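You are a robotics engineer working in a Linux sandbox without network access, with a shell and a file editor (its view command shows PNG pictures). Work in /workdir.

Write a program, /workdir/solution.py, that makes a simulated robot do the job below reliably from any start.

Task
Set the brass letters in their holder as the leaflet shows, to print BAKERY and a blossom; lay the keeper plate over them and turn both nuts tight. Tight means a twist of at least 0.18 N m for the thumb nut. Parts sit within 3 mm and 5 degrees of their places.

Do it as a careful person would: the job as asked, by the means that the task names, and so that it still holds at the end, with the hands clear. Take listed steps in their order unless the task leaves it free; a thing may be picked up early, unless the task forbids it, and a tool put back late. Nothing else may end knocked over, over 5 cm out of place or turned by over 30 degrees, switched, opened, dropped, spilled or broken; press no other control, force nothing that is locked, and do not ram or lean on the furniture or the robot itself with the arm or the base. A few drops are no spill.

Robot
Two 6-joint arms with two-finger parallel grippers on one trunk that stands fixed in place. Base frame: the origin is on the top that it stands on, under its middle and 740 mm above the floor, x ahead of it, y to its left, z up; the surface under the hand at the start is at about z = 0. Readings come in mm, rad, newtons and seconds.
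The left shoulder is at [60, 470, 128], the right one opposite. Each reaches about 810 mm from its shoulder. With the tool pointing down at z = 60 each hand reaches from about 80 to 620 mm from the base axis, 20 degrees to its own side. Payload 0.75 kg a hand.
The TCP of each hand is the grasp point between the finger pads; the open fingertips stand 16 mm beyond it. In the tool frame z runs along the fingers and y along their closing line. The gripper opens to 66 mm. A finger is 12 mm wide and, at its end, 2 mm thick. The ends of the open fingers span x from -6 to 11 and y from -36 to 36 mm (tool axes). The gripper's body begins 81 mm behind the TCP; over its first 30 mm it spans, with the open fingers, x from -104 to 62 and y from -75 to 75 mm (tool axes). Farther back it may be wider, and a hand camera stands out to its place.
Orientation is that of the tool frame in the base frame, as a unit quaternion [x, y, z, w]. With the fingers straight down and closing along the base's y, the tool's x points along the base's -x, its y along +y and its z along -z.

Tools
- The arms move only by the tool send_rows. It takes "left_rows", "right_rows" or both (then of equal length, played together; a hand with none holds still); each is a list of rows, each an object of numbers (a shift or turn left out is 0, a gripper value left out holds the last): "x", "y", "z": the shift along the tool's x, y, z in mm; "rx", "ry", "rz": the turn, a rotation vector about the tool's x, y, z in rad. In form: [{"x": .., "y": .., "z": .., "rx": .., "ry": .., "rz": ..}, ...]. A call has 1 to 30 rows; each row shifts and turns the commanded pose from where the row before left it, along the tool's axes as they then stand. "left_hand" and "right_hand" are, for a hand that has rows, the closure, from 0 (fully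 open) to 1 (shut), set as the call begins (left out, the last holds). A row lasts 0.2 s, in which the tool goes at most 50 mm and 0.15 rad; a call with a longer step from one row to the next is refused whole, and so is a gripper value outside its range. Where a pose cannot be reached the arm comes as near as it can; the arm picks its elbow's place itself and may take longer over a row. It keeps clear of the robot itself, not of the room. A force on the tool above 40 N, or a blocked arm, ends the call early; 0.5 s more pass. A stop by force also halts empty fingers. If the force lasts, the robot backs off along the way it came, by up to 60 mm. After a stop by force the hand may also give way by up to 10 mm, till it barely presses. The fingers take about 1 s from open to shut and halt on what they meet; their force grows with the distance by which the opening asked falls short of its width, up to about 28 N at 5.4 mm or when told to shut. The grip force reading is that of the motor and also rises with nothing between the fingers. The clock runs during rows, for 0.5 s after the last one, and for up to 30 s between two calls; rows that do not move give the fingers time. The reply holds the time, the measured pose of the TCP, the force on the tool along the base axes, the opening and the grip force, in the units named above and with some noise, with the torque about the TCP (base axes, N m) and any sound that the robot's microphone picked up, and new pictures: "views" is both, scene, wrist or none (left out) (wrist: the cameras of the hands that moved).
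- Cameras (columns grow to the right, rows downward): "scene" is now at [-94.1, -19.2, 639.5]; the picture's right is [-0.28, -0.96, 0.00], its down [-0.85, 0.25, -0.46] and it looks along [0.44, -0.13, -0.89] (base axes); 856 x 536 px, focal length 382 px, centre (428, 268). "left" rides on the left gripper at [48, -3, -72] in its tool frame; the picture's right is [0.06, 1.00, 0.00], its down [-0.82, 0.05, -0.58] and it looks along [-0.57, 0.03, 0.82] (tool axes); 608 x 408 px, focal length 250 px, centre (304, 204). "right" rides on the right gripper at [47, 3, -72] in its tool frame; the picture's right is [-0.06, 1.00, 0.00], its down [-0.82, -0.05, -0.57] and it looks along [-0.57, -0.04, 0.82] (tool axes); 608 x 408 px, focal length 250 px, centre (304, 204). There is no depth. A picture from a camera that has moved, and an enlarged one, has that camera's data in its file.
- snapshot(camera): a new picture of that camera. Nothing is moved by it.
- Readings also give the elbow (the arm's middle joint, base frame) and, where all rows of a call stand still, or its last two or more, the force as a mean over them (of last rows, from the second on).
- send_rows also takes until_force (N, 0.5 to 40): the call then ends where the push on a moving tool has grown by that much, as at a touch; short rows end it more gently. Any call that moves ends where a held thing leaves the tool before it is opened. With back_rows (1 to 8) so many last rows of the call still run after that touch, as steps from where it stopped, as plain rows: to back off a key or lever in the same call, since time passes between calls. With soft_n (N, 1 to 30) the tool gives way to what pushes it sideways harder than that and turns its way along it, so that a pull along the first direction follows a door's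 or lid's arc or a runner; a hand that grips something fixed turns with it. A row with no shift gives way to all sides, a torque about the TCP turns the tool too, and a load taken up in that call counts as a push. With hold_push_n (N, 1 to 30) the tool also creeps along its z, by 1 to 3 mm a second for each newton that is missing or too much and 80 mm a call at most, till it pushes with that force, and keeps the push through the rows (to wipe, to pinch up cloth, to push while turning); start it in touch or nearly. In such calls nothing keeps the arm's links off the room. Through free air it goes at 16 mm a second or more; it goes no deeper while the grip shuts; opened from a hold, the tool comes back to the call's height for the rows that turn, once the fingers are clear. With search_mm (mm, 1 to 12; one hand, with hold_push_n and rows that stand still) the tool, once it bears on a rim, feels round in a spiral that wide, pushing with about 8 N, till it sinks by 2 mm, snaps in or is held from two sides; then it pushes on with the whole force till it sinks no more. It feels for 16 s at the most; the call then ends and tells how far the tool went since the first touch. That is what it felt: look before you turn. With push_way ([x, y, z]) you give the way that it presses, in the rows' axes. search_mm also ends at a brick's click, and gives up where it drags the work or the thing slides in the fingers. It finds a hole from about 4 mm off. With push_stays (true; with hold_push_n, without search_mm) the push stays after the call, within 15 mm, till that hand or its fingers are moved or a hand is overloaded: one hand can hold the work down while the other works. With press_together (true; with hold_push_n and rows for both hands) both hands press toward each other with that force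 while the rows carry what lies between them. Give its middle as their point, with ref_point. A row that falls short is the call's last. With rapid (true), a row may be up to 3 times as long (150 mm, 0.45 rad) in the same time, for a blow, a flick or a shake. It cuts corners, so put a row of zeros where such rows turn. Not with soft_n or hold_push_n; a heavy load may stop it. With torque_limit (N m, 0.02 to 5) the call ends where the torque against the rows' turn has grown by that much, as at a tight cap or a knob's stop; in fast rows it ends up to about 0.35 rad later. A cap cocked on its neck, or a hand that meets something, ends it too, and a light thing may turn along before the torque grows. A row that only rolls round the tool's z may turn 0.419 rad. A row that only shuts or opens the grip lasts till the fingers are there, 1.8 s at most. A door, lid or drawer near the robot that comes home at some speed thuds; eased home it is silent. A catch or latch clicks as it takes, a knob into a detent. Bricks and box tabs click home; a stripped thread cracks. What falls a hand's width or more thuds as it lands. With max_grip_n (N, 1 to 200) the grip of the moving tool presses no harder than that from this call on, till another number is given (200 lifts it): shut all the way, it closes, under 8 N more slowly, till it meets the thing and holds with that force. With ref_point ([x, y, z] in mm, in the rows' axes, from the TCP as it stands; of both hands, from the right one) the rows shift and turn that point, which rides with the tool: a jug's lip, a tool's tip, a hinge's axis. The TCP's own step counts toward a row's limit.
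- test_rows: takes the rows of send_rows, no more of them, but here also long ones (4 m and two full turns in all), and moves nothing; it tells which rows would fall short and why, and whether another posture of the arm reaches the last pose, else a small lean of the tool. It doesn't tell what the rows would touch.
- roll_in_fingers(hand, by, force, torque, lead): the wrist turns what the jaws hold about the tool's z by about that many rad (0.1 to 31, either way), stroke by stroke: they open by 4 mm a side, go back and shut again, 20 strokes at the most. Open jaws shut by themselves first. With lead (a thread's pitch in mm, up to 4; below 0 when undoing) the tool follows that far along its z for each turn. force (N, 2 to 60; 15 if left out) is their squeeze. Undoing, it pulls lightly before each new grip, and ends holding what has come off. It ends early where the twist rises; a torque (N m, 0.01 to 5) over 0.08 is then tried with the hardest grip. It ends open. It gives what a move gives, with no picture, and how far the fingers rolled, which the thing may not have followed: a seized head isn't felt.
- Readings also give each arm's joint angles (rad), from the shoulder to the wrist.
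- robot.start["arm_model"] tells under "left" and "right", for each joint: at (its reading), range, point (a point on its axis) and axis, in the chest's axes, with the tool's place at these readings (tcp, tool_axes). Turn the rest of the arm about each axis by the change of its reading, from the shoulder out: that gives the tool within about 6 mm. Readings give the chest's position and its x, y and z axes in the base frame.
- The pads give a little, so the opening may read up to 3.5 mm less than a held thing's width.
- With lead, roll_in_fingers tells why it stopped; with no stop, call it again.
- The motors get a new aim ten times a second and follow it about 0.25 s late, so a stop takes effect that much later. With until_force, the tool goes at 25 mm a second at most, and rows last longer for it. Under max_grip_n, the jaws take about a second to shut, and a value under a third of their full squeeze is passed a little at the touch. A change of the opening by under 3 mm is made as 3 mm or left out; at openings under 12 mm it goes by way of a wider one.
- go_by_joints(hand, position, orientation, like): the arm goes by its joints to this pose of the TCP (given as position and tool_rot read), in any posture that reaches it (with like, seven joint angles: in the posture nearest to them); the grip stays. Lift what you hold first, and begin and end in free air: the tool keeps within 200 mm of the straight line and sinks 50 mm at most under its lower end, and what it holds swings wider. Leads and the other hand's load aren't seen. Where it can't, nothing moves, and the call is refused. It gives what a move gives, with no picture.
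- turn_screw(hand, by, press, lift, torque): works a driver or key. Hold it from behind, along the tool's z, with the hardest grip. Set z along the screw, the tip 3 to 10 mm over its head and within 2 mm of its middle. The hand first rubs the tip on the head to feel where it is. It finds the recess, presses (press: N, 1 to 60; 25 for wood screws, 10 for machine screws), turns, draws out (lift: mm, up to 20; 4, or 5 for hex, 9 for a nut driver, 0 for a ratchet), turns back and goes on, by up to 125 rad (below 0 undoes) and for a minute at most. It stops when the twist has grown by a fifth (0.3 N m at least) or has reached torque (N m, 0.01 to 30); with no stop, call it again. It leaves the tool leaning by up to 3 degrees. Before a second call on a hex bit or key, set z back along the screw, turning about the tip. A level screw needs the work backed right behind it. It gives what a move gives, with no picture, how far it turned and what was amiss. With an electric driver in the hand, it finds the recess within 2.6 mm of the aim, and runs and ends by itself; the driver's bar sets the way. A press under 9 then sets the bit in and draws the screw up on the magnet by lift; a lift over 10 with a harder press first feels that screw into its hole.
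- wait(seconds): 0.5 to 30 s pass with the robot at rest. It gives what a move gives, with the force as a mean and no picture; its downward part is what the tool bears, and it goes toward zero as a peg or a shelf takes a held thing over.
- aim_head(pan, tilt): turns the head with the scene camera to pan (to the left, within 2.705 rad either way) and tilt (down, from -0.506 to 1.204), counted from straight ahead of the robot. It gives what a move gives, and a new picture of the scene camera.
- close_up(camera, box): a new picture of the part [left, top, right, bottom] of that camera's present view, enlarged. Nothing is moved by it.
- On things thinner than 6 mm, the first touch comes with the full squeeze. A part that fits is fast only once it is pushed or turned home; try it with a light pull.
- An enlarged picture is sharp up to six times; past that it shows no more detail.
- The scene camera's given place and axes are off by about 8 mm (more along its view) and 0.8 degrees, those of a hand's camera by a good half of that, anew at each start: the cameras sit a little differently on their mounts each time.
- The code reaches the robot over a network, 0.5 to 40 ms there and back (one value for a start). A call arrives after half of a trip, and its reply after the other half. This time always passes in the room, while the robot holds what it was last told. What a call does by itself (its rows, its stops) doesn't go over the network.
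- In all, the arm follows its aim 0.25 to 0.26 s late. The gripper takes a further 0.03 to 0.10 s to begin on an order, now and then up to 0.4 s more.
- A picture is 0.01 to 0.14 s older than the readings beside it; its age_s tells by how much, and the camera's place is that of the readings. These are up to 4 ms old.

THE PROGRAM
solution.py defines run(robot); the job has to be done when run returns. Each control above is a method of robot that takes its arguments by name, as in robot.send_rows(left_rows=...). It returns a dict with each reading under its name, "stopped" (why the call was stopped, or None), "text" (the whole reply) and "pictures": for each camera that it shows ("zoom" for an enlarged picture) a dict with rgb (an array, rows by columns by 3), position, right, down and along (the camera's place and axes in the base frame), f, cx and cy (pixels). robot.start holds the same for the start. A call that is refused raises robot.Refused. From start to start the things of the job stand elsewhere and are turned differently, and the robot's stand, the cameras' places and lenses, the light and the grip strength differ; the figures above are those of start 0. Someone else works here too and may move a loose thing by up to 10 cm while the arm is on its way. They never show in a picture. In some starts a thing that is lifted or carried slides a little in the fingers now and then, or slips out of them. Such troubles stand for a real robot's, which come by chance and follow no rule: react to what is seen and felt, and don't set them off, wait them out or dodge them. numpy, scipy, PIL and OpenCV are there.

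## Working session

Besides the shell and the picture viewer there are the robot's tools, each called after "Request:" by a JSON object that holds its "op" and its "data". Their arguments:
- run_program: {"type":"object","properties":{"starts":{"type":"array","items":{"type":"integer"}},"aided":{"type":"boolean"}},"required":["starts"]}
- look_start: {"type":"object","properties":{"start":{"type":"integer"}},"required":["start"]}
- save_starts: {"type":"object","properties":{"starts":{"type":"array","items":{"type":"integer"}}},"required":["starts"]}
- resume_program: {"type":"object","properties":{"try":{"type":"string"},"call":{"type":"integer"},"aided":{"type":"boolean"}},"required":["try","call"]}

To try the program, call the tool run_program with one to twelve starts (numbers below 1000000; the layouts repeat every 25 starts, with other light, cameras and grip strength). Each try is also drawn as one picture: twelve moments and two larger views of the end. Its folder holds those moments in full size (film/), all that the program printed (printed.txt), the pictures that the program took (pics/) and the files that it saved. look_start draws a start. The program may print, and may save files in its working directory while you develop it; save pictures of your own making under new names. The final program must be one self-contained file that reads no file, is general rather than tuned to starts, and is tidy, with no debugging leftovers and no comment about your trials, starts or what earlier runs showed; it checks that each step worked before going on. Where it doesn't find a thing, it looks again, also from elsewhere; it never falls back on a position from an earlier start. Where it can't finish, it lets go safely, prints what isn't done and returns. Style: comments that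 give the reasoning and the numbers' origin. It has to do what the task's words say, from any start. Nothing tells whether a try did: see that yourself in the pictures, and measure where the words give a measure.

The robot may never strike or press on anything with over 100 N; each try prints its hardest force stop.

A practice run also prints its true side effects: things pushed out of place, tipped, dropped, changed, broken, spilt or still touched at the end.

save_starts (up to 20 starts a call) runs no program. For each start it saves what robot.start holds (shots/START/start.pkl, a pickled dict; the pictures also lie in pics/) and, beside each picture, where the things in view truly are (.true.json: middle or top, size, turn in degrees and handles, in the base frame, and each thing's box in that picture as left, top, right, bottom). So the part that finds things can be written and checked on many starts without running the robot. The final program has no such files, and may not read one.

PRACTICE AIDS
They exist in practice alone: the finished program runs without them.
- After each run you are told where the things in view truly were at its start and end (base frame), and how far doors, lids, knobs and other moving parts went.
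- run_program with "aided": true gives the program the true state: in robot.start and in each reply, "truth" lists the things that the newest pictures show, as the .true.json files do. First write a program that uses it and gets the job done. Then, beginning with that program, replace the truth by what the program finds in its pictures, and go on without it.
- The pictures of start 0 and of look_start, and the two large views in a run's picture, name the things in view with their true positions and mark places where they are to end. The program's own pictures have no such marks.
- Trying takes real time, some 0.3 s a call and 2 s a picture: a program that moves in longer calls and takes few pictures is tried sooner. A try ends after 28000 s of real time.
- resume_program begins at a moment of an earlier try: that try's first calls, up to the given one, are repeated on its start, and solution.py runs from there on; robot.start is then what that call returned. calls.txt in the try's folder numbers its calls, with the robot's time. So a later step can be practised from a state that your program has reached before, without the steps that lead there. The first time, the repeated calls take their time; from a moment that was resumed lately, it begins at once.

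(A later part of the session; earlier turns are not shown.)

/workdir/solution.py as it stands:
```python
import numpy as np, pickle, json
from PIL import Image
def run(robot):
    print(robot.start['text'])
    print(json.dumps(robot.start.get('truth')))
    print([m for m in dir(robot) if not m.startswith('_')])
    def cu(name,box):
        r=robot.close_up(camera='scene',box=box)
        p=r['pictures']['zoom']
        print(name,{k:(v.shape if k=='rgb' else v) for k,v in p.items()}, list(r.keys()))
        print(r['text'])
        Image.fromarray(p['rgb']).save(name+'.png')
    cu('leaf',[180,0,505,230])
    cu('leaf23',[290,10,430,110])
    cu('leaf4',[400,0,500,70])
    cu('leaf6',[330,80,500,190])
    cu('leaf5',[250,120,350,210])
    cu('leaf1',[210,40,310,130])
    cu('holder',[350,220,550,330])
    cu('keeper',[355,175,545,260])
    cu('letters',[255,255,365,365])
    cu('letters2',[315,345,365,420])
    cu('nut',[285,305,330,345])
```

Request:
{"op": "run_program", "data": {"starts": [5], "aided": true}}

```text
start 5: the program ran to its end; ended at 3 s after 11 calls; force stops 0; side effects: none; picture: runs/004_start5/film.png
truly, at the start (base frame, mm): letter b block middle [75.0, 175.0, 12.0], turned -163.0 degrees; letter a block middle [0.0, -235.0, 12.0], turned 19.0 degrees; letter k block middle [107.0, 62.0, 12.0], turned 84.0 degrees; letter e block middle [-27.0, 105.0, 12.0], turned -88.0 degrees; letter r block middle [193.0, -278.0, 12.0], turned 33.0 degrees; letter y block middle [172.0, 98.0, 12.0], turned 98.0 degrees; blossom block middle [188.0, -493.0, 12.0], turned -161.0 degrees; keeper plate middle [214.0, -118.0, 17.0], turned -86.0 degrees; thumb nut middle [96.0, 124.0, 5.0], turned 81.0 degrees; thumb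 nut middle [147.0, -338.0, 5.0], turned -3.0 degrees; leaflet middle [458.0, 700.0, 133.0], turned -90.0 degrees; gold foil reel middle [510.0, -440.0, 50.0], turned 90.0 degrees; silver foil reel middle [490.0, -520.0, 30.0], turned 90.0 degrees; leaflet middle [414.0, -66.0, 133.0], turned -80.0 degrees
truly, at the end (base frame, mm): letter b block middle [75.0, 175.0, 12.0], turned -163.0 degrees; letter a block middle [0.0, -235.0, 12.0], turned 19.0 degrees; letter k block middle [107.0, 62.0, 12.0], turned 84.0 degrees; letter e block middle [-27.0, 105.0, 12.0], turned -88.0 degrees; letter r block middle [193.0, -278.0, 12.0], turned 33.0 degrees; letter y block middle [172.0, 98.0, 12.0], turned 98.0 degrees; blossom block middle [188.0, -493.0, 12.0], turned -161.0 degrees; keeper plate middle [214.0, -118.0, 17.0], turned -86.0 degrees; thumb nut middle [96.0, 124.0, 5.0], turned 81.0 degrees; thumb nut middle [147.0, -338.0, 5.0], turned -3.0 degrees; leaflet middle [458.0, 700.0, 133.0], turned -90.0 degrees; gold foil reel middle [510.0, -440.0, 50.0], turned 90.0 degrees; silver foil reel middle [490.0, -520.0, 30.0], turned 90.0 degrees; leaflet middle [414.0, -66.0, 133.0], turned -80.0 degrees
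 f, cx and cy of its own', 'truth', 'pictures']
5.96 times; it has an f, cx and cy of its own
leaf1 {'position': array([-102.7,  -16.8,  632.4]), 'right': array([-0.2813, -0.9596,  0.    ]), 'down': array([-0.8944,  0.2622, -0.3624]), 'along': array([ 0.3477, -0.1019, -0.932 ]), 'f': 2440.0, 'cx': 1428.5, 'cy': 1357.9, 'age_s': 0.046, 'rgb': (536, 856, 3)} ['stopped', 'text', '5.96 times; it has an f, cx and cy of its own', 'truth', 'pictures']
5.96 times; it has an f, cx and cy of its own
holder {'position': array([-102.7,  -16.8,  632.4]), 'right': array([-0.2813, -0.9596,  0.    ]), 'down': array([-0.8944,  0.2622, -0.3624]), 'along': array([ 0.3477, -0.1019, -0.932 ]), 'f': 1753.6, 'cx': 333.8, 'cy': 238.0, 'age_s': 0.026, 'rgb': (536, 856, 3)} ['stopped', 'text', '4.28 times; it has an f, cx and cy of its own', 'truth', 'pictures']
4.28 times; it has an f, cx and cy of its own
keeper {'position': array([-102.7,  -16.8,  632.4]), 'right': array([-0.2813, -0.9596,  0.    ]), 'down': array([-0.8944,  0.2622, -0.3624]), 'along': array([ 0.3477, -0.1019, -0.932 ]), 'f': 1845.8, 'cx': 328.9, 'cy': 495.5, 'age_s': 0.03, 'rgb': (536, 856, 3)} ['stopped', 'text', '4.51 times; it has an f, cx and cy of its own', 'truth', 'pictures']
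4.51 times; it has an f, cx and cy of its own
letters {'position': array([-102.7,  -16.8,  632.4]), 'right': array([-0.2813, -0.9596,  0.    ]), 'down': array([-0.8944,  0.2622, -0.3624]), 'along': array([ 0.3477, -0.1019, -0.932 ]), 'f': 1996.4, 'cx': 1003.0, 'cy': 63.3, 'age_s': 0.034, 'rgb': (536, 856, 3)} ['stopped', 'text', '4.87 times; it has an f, cx and cy of its own', 'truth', 'pictures']
4.87 times; it has an f, cx and cy of its own
letters2 {'position': array([-102.7,  -16.8,  632.4]), 'right': array([-0.2813, -0.9596,  0.    ]), 'down': array([-0.8944,  0.2622, -0.3624]), 'along': array([ 0.3477, -0.1019, -0.932 ]), 'f': 2928.1, 'cx': 1056.9, 'cy': -550.3, 'age_s': 0.047, 'rgb': (536, 856, 3)} ['stopped', 'text', '7.15 times; it has an f, cx and cy of its own', 'truth', 'pictures']
7.15 times; it has an f, cx and cy of its own
nut {'position': array([-102.7,  -16.8,  632.4]), 'right': array([-0.2813, -0.9596,  0.    ]), 'down': array([-0.8944,  0.2622, -0.3624]), 'along': array([ 0.3477, -0.1019, -0.932 ]), 'f': 5490.1, 'cx': 2042.7, 'cy': -495.8, 'age_s': 0.038, 'rgb': (536, 856, 3)} ['stopped', 'text', '13.40 times; it has an f, cx and cy of its own', 'truth', 'pictures']
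13.40 times; it has an f, cx and cy of its own
```

```bash
cd /workdir; ls runs/004_start5 runs/004_start5/*/; head -c 5000 runs/004_start5/printed.txt; cat runs/004_start5/calls.txt
```

```text
runs/004_start5:
calls.txt
film
film.png
holder.png
keeper.png
leaf.png
leaf1.png
leaf23.png
leaf4.png
leaf5.png
leaf6.png
letters.png
letters2.png
nut.png
pics
printed.txt
solution.py

runs/004_start5/film/:
00_0s.png
01_0s.png
02_0s.png
03_0s.png
04_0s.png
05_0s.png
06_3s.png
07_3s.png
08_3s.png
09_3s.png
10_3s.png
11_3s.png

runs/004_start5/pics/:
000_left.json
000_left.png
000_right.json
000_right.png
000_scene.json
000_scene.png
001_zoom.json
001_zoom.png
002_zoom.json
002_zoom.png
003_zoom.json
003_zoom.png
004_zoom.json
004_zoom.png
005_zoom.json
005_zoom.png
006_zoom.json
006_zoom.png
007_zoom.json
007_zoom.png
008_zoom.json
008_zoom.png
009_zoom.json
009_zoom.png
010_zoom.json
010_zoom.png
011_zoom.json
011_zoom.png
t: 0.0
left_position: [394.5, 470.2, 202.0]
left_tool_rot: [-0.002, 1.0, 0.001, -0.009]
left_ft_force: [0.2, 0.1, -1.0]
left_torque: [0.0, 0.04, -0.01]
left_gripper_width: 65.9
left_finger_force: 0.0
left_joint angles: [0.0, -0.065, 0.0, 1.735, -0.002, 1.492, 0.003]
left_elbow: [100.1, 470.1, 430.9]
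right_position: [377.7, -453.7, 309.7]
right_tool_rot: [0.0, 1.0, -0.002, -0.01]
right_ft_force: [-0.3, -0.2, 0.7]
right_torque: [0.06, -0.01, -0.02]
right_gripper_width: 65.9
right_finger_force: 0.0
right_joint angles: [0.052, -0.093, 0.0, 1.403, -0.002, 1.85, 0.051]
right_elbow: [92.0, -468.1, 431.9]
chest position: [-0.0, 0.0, 128.0]
chest axes: [[1.0, 0.0004, 0.0], [-0.0004, 1.0, 0.0], [0.0, 0.0, 1.0]]
head pan, tilt: [-0.284, 1.201]
[{"name": "letter b block", "centre": [75.0, 175.0, 12.0], "size": [18.0, 28.0, 23.0], "yaw": -163.0, "tilt": 0, "foot_top_z": [0.0, 23.0]}, {"name": "letter a block", "centre": [0.0, -235.0, 12.0], "size": [20.0, 28.0, 23.0], "yaw": 19.0, "tilt": 0, "foot_top_z": [0.0, 23.0]}, {"name": "letter k block", "centre": [107.0, 62.0, 12.0], "size": [21.0, 28.0, 23.0], "yaw": 84.0, "tilt": 0, "foot_top_z": [0.0, 23.0]}, {"name": "letter e block", "centre": [-27.0, 105.0, 12.0], "size": [17.0, 28.0, 23.0], "yaw": -88.0, "tilt": 0, "foot_top_z": [0.0, 23.0]}, {"name": "letter r block", "centre": [193.0, -278.0, 12.0], "size": [20.0, 28.0, 23.0], "yaw": 33.0, "tilt": 0, "foot_top_z": [0.0, 23.0]}, {"name": "letter y block", "centre": [172.0, 98.0, 12.0], "size": [20.0, 28.0, 23.0], "yaw": 98.0, "tilt": 0, "foot_top_z": [0.0, 23.0]}, {"name": "blossom block", "centre": [188.0, -493.0, 12.0], "size": [20.0, 28.0, 23.0], "yaw": -161.0, "tilt": 0, "foot_top_z": [0.0, 23.0]}, {"name": "keeper plate", "centre": [214.0, -118.0, 17.0], "size": [235.0, 48.0, 5.0], "yaw": -86.0, "tilt": 0, "foot_top_z": [14.0, 19.0]}, {"name": "thumb nut", "centre": [96.0, 124.0, 5.0], "size": [26.0, 26.0, 10.0], "yaw": 81.0, "tilt": 0, "foot_top_z": [0.0, 11.0]}, {"name": "thumb nut", "centre": [147.0, -338.0, 5.0], "size": [26.0, 26.0, 10.0], "yaw": -3.0, "tilt": 0, "foot_top_z":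 [0.0, 11.0]}, {"name": "leaflet", "centre": [458.0, 700.0, 133.0], "size": [420.0, 193.0, 265.0], "yaw": -90.0, "tilt": 0, "foot_top_z": [0.0, 265.0]}, {"name": "gold foil reel", "centre": [510.0, -440.0, 50.0], "size": [54.0, 54.0, 100.0], "yaw": 90.0, "tilt": 0, "foot_top_z": [0.0, 100.0]}, {"name": "silver foil reel", "centre": [490.0, -520.0, 30.0], "size": [54.0, 54.0, 60.0], "yaw": 90.0, "tilt": 0, "foot_top_z": [0.0, 60.0]}, {"name": "leaflet", "centre": [414.0, -66.0, 133.0], "size": [420.0, 193.0, 265.0], "yaw": -80.0, "tilt": 0, "foot_top_z": [0.0, 265.0]}]
['Refused', 'start']
leaf {'position': array([-102.7,  -16.8,  632.4]), 'right': array([-0.2812, -0.9596,  0.    ]), 'down': array([-0.8944,  0.2621, -0.3624]), 'along': array([ 0.3477, -0.1019, -0.932 ]), 'f': 954.8, 'cx': 627.3, 'cy': 624.6, 'age_s': 0.04, 'rgb': (536, 856, 3)} ['stopped', 'text', '2.33 times; it has an f, cx and cy of its own', 'truth', 'pictures']
2.33 times; it has an f, cx and cy of its own
leaf23 {'position': array([-102.7,  -16.8,  632.4]), 'right': array([-0.2813, -0.9596,  0.    ]), 'down': array([-0.8944,  0.2622, -0.3624]), 'along': array([ 0.3477, -0.1019, -0.932 ]), 'f': 2196.0, 'cx': 792.5, 'cy': 1382.9, 'age_s': 0.034, 'rgb': (536, 856, 3)} ['stopped', 'text', '5.36 times; it has an f, cx and cy of its own', 'truth', 'pictures']
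5.36 times; it has an f, cx and cy of its own
leaf4 {'position': array([-102.7,  -16.8,  632.4]), 'right': array([-0.2813, -0.9596,  0.    ]), 'down': array([-0.8944,  0.2622, -0.3624]), 'along': array([ 0.3477, -0.1019, -0.932 ]), 'f': 3137.2, 'cx': 259.5, 'cy': 2052.1, 'age_s': 0.028, 'rgb': (536, 856, 3)} ['stopped', 'text', '7.66 times; it has an f, cx and cy of its own', 'truth', 'pictures']
7.66 times; it has an f, cx and cy of its own
leaf6 {'position': array([-102.7,  -16.8,  632.4]), 'right': array([-0.2813, -0.9596,  0.    ]), 'down': array([-0.8944,  0.2622, -0.3624]), 'along': array([ 0.3477, -0.1019, -0.932 ]), 'f': 1996.4, 'cx': 491.3, 'cy': 916.1, 'age_s': 0.051, 'rgb': (536, 856, 3)} ['stopped', 'text', '4.87 times; it has an f, cx and cy of its own', 'truth', 'pictures']
4.87 times; it has an f, cx and cy of its own
leaf5 {'position': array([-102.7,  -16.8,  632.4]), 'right': array([-0.2813, -0.9596,  0.    ]), 'down': array([-0.8944,  0.2622, -0.3624]), 'along': array([ 0.3477, -0.1019, -0.932 ]), 'f': 2440.0, 'cx': 1190.3, 'cy': 881.4, 'age_s': 0.022, 'rgb': (536, 856, 3)} ['stopped', 'text', '5.96 times; it has an f, cx and cy of its own', 'truth', 'pictures']
5.96 times; it has an f, cx and cy of its own
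leaf1 {'position': array([-102.7,  -16.8,  632.4]), 'right': array([-0.2813, -0.9596,  0.    ]), 'down': array([-0.8944,  0.2622, -0.3624]), 'along': array([ 0.3477, -0.1019, -0.932 ]), 'f': 2440.0, 'cx': 1428.5, 'cy': 1357.9, 'age_s': 0.046, 'rgb': (536, 856, 3)} ['stopped', 'text', '5.96 times; 1 0.0 s close_up
2 0.3 s close_up
3 0.6 s close_up
4 0.8 s close_up
5 1.1 s close_up
6 1.4 s close_up
7 1.7 s close_up
8 2.0 s close_up
9 2.2 s close_up
10 2.5 s close_up
11 2.8 s close_up
```

View /workdir/runs/004_start5/leaf.png

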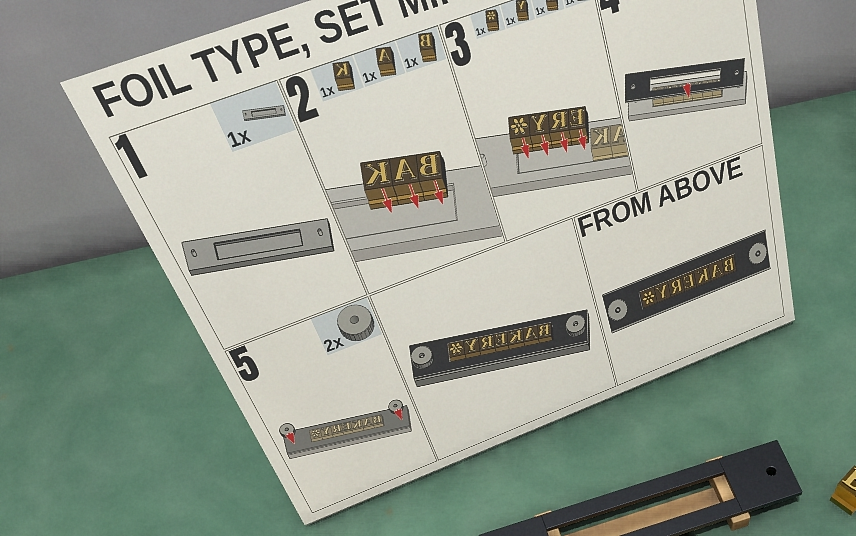

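```bash
cd /workdir; cat > mont.py <<'E'
import sys
from PIL import Image
def mont(files,out,cols=2,scale=1.0):
    ims=[Image.open(f).convert('RGB') for f in files]
    w=max(i.width for i in ims); h=max(i.height for i in ims)
    rows=(len(ims)+cols-1)//cols
    im=Image.new('RGB',(w*cols,h*rows))
    for i,x in enumerate(ims): im.paste(x,((i%cols)*w,(i//cols)*h))
    if scale!=1: im=im.resize((int(im.width*scale),int(im.height*scale)),Image.LANCZOS)
    im.save(out)
if __name__=='__main__':
    mont(sys.argv[4:],sys.argv[1],int(sys.argv[2]),float(sys.argv[3]))
E
cd runs/004_start5; python3 ../../mont.py ../../pics/m.png 2 1 leaf23.png leaf4.png leaf6.png leaf5.png;  python3 ../../mont.py ../../pics/m2.png 2 1 holder.png keeper.png letters.png letters2.png
```

```text
(no output)
```

View /workdir/pics/m.png

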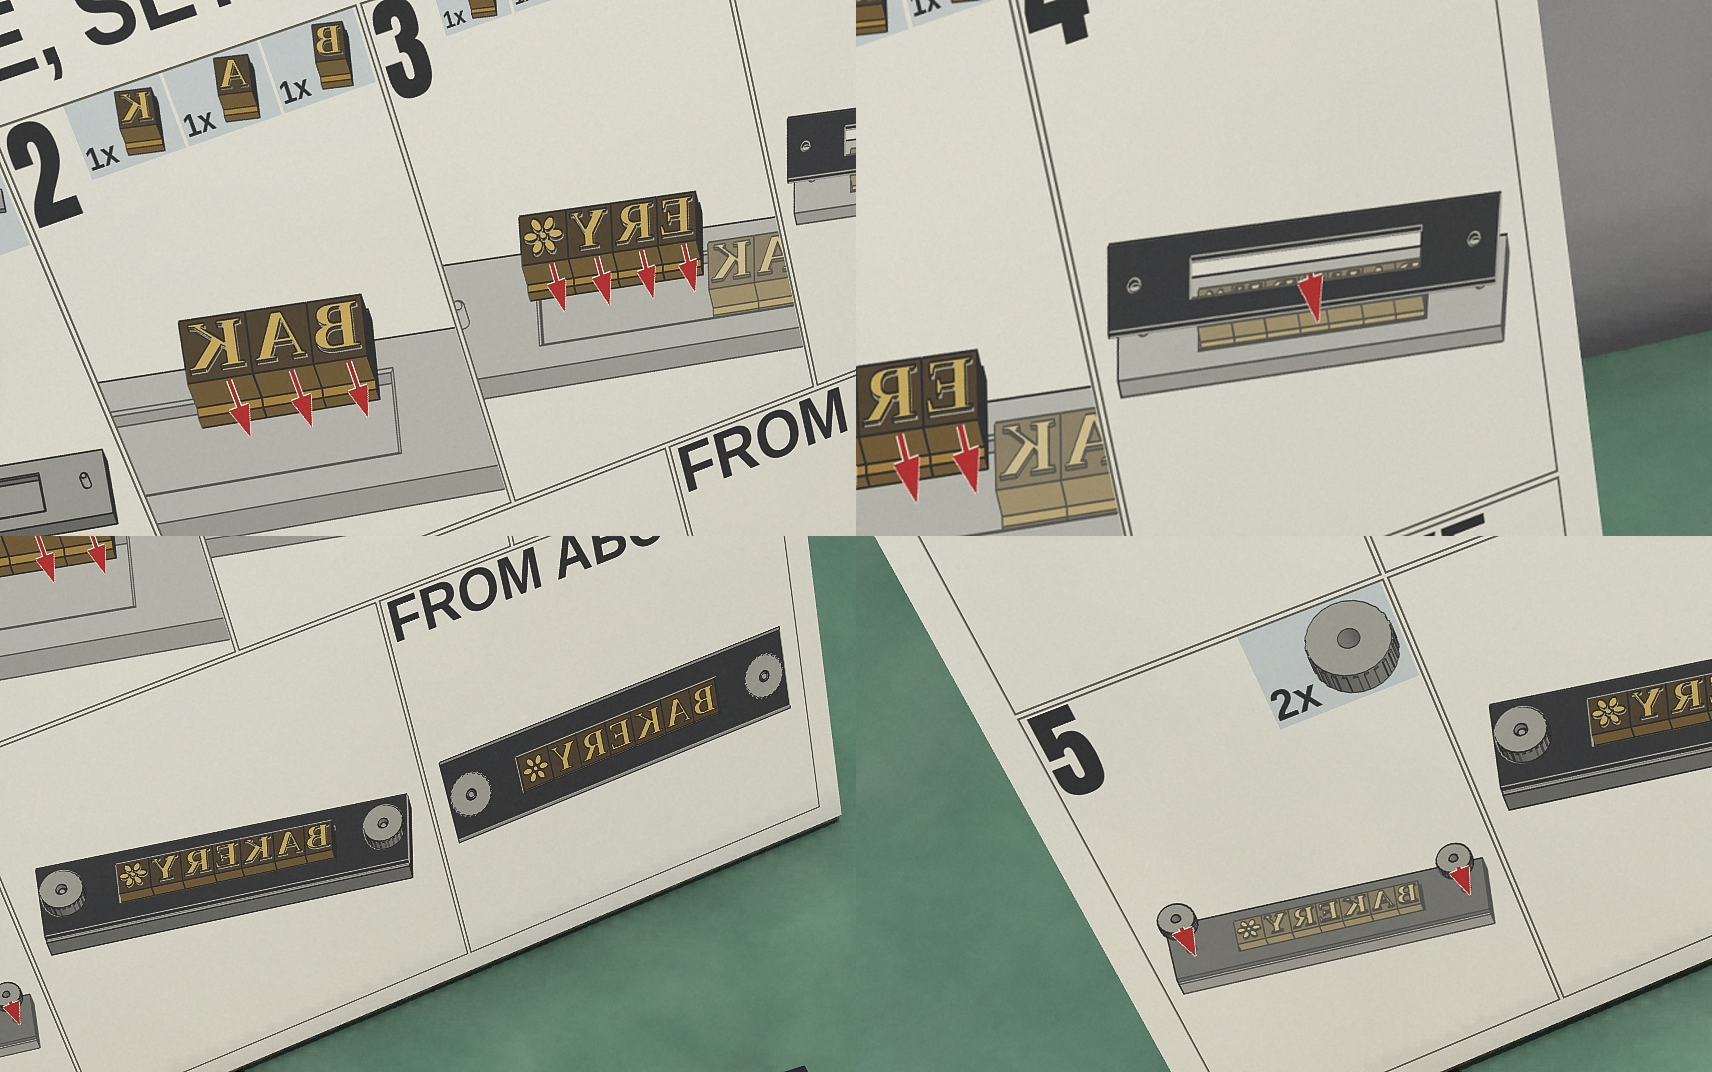

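View /workdir/pics/m2.png

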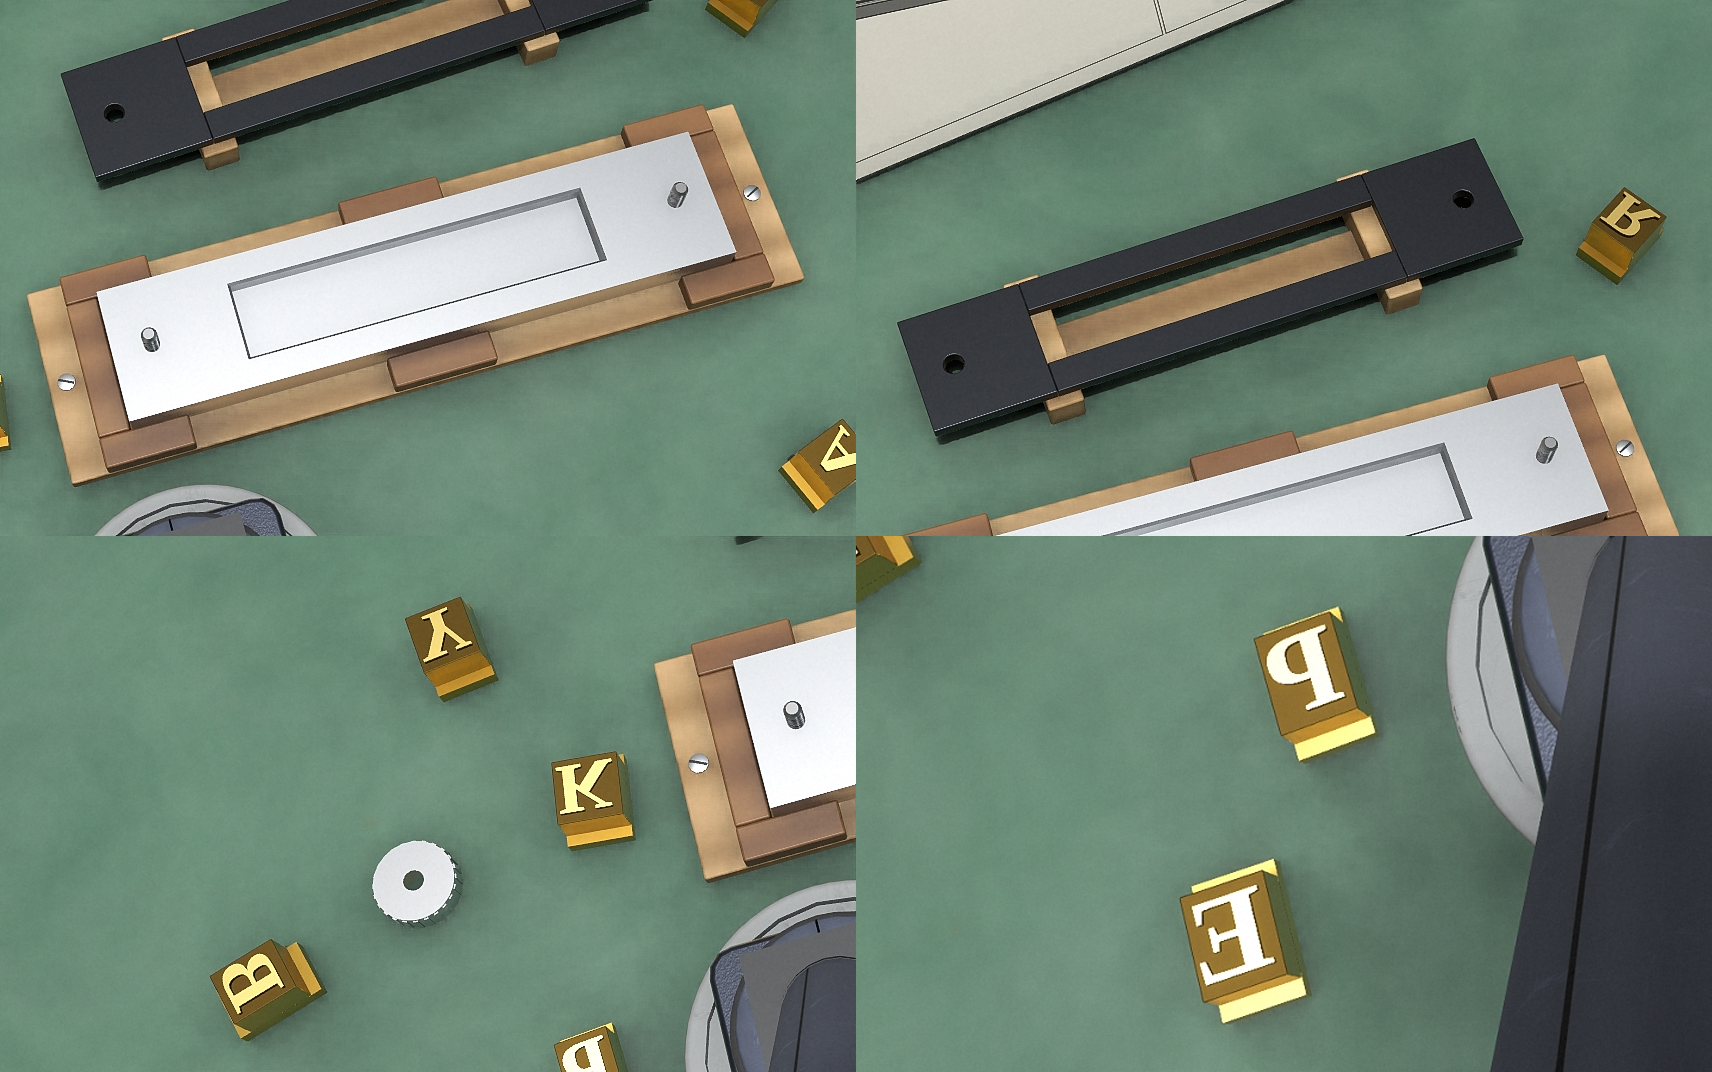

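```bash
cd /workdir; mkdir -p dev; cat > dev/explib.py <<'E'
import numpy as np, pickle, json, time
from scipy.spatial.transform import Rotation as Rot
np.set_printoptions(precision=2,suppress=True,linewidth=200)
LOG=[]
class Bot:
    def __init__(s,robot):
        s.r=robot; s.st=dict(robot.start); s.n=0
    def call(s,name,**kw):
        r=getattr(s.r,name)(**kw); s.n+=1
        s.st.update({k:v for k,v in r.items() if k!='pictures'})
        LOG.append((name,kw,{k:(v if k!='pictures' else {c:{a:b for a,b in p.items() if a!='rgb'} for c,p in v.items()}) for k,v in r.items()}))
        return r
    def pose(s,h):
        return np.array(s.st[h+'_position'],float),Rot.from_quat(s.st[h+'_tool_rot']).as_matrix()
    def rows(s,h,p,R,step=25,rstep=0.14,hold=0):
        p0,R0=s.pose(h)
        rv=Rot.from_matrix(R0.T@R).as_rotvec()
        n=int(max(1,np.ceil(np.linalg.norm(p-p0)/step),np.ceil(np.linalg.norm(rv)/rstep)))
        out=[]
        for i in range(n):
            Ri=R0@Rot.from_rotvec(rv*i/n).as_matrix()
            d=Ri.T@(p-p0)/n
            out.append(dict(zip(('x','y','z','rx','ry','rz'),map(float,[*d,*(rv/n)]))))
        return out+[{'x':0.0}]*hold
    def move(s,h,p,R,step=25,hold=0,**kw):
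        rows=s.rows(h,np.array(p,float),R,step,hold=hold)
        for i in range(0,len(rows),30):
            r=s.call('send_rows',**{h+'_rows':rows[i:i+30]},**kw)
        return r
    def err(s,h,p,R):
        p0,R0=s.pose(h)
        return p0-np.array(p),np.degrees(Rot.from_matrix(R0@R.T).as_rotvec())
    def save(s):
        pickle.dump(LOG,open('log.pkl','wb'))
def down(yaw):
    "tool down, tool x toward yaw (deg)"
    c,sn=np.cos(np.radians(yaw)),np.sin(np.radians(yaw))
    x=np.array([c,sn,0]);z=np.array([0,0,-1.]);return np.array([x,np.cross(z,x),z]).T
E
cat > dev/e1.py <<'E'
def run(robot):
    b=Bot(robot)
    r=b.move('left',[300,400,220],down(180)); print(r['text']); print(list(r.keys()))
    R=down(-90)
    for p in ([160,-110,150],[160,-110,110],[160,-110,80]):
        for k in range(3):
            r=b.move('right',p,R,views='wrist' if k==2 else 'none')
            print(p,*b.err('right',p,R),r['t'],r['right_ft_force'])
    print(r['text'])
    r=b.call('snapshot',camera='scene')
    r=b.call('wait',seconds=2); print(*b.err('right',p,R),r['t'],r['right_ft_force'])
    # small steps
    for ax in 'xyz':
        for sg in (1,-1,1):
            for k in range(6 if sg==1 else 12):
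                r=b.call('send_rows',right_rows=[{ax:0.7*sg}])
                print(ax,sg,*b.err('right',p,R),r['t'],r['right_ft_force'],r['right_joint angles'])
    r=b.call('test_rows',right_rows=b.rows('right',np.array([3,-109,30.]),down(-90),step=1000,rstep=1)); print(r['text'])
    r=b.call('test_rows',right_rows=b.rows('right',np.array([3,-79,30.]),down(90),step=1000,rstep=1)); print(r['text'])
    r=b.call('test_rows',right_rows=b.rows('right',np.array([160,200,30.]),down(-90),step=1000,rstep=1)); print(r['text'],r.keys())
    b.save()
E
cat dev/explib.py dev/e1.py > solution.py
```

```text
(no output)
```

Request:
{"op": "run_program", "data": {"starts": [10]}}

```text
start 10: the program ran to its end; ended at 68 s after 87 calls; force stops 0; side effects: none; picture: runs/005_start10/film.png
truly, at the start (base frame, mm): letter b block middle [202.0, 290.0, 12.0], turned 10.0 degrees; letter a block middle [36.0, -158.0, 12.0], turned 11.0 degrees; letter k block middle [83.0, 206.0, 12.0], turned -45.0 degrees; letter e block middle [99.0, 160.0, 12.0], turned -87.0 degrees; letter r block middle [193.0, -299.0, 12.0], turned 141.0 degrees; letter y block middle [265.0, 132.0, 12.0], turned -110.0 degrees; blossom block middle [258.0, -272.0, 12.0], turned -14.0 degrees; keeper plate middle [293.0, -114.0, 17.0], turned -89.0 degrees; thumb nut middle [79.0, -49.0, 5.0], turned 31.0 degrees; thumb nut middle [18.0, -301.0, 5.0], turned -155.0 degrees; leaflet middle [473.0, -109.0, 133.0], turned -96.0 degrees; keeper rest middle [293.0, -114.0, 7.0], turned -89.0 degrees; type holder middle [160.0, -110.0, 20.0], turned -90.0 degrees; letter p block middle [70.0, 80.0, 12.0], turned -86.0 degrees; gold foil reel middle [560.0, -440.0, 50.0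], turned 90.0 degrees; letter f block middle [80.0, -380.0, 12.0], turned -85.0 degrees
truly, at the end (base frame, mm): letter b block middle [202.0, 290.0, 12.0], turned 10.0 degrees; letter a block middle [36.0, -158.0, 12.0], turned 11.0 degrees; letter k block middle [83.0, 206.0, 12.0], turned -45.0 degrees; letter e block middle [99.0, 160.0, 12.0], turned -87.0 degrees; letter r block middle [193.0, -299.0, 12.0], turned 141.0 degrees; letter y block middle [265.0, 132.0, 12.0], turned -110.0 degrees; blossom block middle [258.0, -272.0, 12.0], turned -14.0 degrees; keeper plate middle [293.0, -114.0, 17.0], turned -89.0 degrees; thumb nut middle [79.0, -49.0, 5.0], turned 31.0 degrees; thumb nut middle [18.0, -301.0, 5.0], turned -155.0 degrees; type holder middle [160.0, -110.0, 20.0], turned -90.0 degrees; keeper rest middle [293.0, -114.0, 7.0], turned -89.0 degrees; letter p block middle [70.0, 80.0, 12.0], turned -86.0 degrees; letter f block middle [80.0, -380.0, 12.0], turned -85.0 degrees; leaflet middle [473.0, -109.0, 133.0], turned -96.0 degrees; cake slice blank right side middle [217.0, 643.0, 1.0], turned to -0.0 degrees (shut 90.0, open 0.0)
truly, parts that move: cake slice blank right side turns from 90 (shut) to 0 (open) degrees: -0 at the start, -0 to -0 on the way, -0 at the end
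-5.3] [-0.41  0.08 -0.49] 56.7 [0.7, 1.1, -0.1] [1.292, 0.169, 0.0, 1.883, -0.002, 1.096, -0.271]
z -1 [ 2.8 -1.2 -5.4] [-0.49  0.16 -0.49] 57.5 [1.0, 0.6, 0.7] [1.292, 0.169, 0.0, 1.885, -0.002, 1.096, -0.271]
z -1 [ 2.7 -1.9 -5.7] [-0.73  0.08 -0.49] 58.2 [0.2, -1.1, -0.7] [1.292, 0.169, 0.0, 1.885, -0.002, 1.1, -0.271]
z -1 [ 2.7 -1.9 -5.7] [-0.73  0.08 -0.49] 58.9 [1.4, 1.2, 0.2] [1.292, 0.169, 0.0, 1.885, -0.002, 1.1, -0.271]
z -1 [ 2.5 -2.4 -5.6] [-0.81  0.16 -0.49] 59.7 [-0.3, 0.0, -1.3] [1.292, 0.169, 0.0, 1.885, -0.002, 1.103, -0.271]
z -1 [ 2.4 -2.8 -5.5] [-0.97  0.16 -0.49] 60.4 [-0.3, 0.0, -1.3] [1.292, 0.169, 0.0, 1.885, -0.002, 1.107, -0.271]
z -1 [ 2.3 -3.7 -5.4] [-1.13  0.32 -0.49] 61.1 [0.1, -0.5, -1.7] [1.292, 0.169, 0.0, 1.883, -0.002, 1.11, -0.271]
z -1 [ 2.3 -3.6 -5.3] [-1.13  0.32 -0.49] 61.9 [-0.2, 1.5, -1.4] [1.292, 0.169, 0.0, 1.883, -0.002, 1.11, -0.271]
z -1 [ 2.2 -4.1 -5.1] [-1.3   0.32 -0.49] 62.6 [0.3, -0.5, -2.2] [1.292, 0.169, 0.0, 1.883, -0.002, 1.114, -0.271]
z -1 [ 1.8 -4.6 -5.1] [-1.38  0.41 -0.49] 63.3 [0.5, 0.4, -2.7] [1.292, 0.169, 0.0, 1.883, -0.002, 1.115, -0.271]
z 1 [ 1.8 -4.7 -4.9] [-1.54  0.41 -0.49] 64.1 [0.1, 0.2, -1.4] [1.293, 0.169, 0.0, 1.883, -0.002, 1.117, -0.271]
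z 1 [ 1.8 -4.6 -4.8] [-1.38  0.41 -0.49] 64.8 [0.2, 1.1, -2.1] [1.293, 0.169, 0.0, 1.883, -0.002, 1.117, -0.271]
z 1 [ 1.9 -4.1 -4.7] [-1.3   0.32 -0.49] 65.5 [-0.3, 0.2, -1.1] [1.293, 0.169, 0.0, 1.883, -0.002, 1.115, -0.271]
z 1 [ 2.  -3.2 -4.6] [-1.22  0.24 -0.49] 66.3 [0.3, -0.6, -1.3] [1.293, 0.169, 0.0, 1.881, -0.002, 1.112, -0.271]
z 1 [ 2.2 -2.8 -4.5] [-0.97  0.16 -0.49] 67.0 [0.0, 1.0, -0.2] [1.293, 0.169, 0.0, 1.881, -0.002, 1.11, -0.271]
z 1 [ 2.3 -2.4 -4.4] [-0.89  0.24 -0.49] 67.7 [-0.9, -0.4, -0.3] [1.293, 0.169, 0.0, 1.881, -0.002, 1.107, -0.271]
right hand would fall short: row 1 (row 1: the arm would meet the robot's body; short by 24.0 mm and 0.0 rad; no clear posture reaches the last pose from here; it does with the tool turned by [0.0, 0.262, 0.0] rad about the base axes)
right hand would fall short: row 4 (row 4: joint 6 at its end (1 is at the shoulder); short by 12.0 mm and 0.192 rad; no clear posture reaches the last pose from here; it does with the tool turned by [0.0, 0.262, 0.0] rad about the base axes)
right hand would fall short: row 1 (row 1: the arm is stretched; short by 85.0 mm and 0.0 rad; no clear posture reaches the last pose from here) dict_keys(['stopped', 'text', 'right hand would fall short', 'pictures'])
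```

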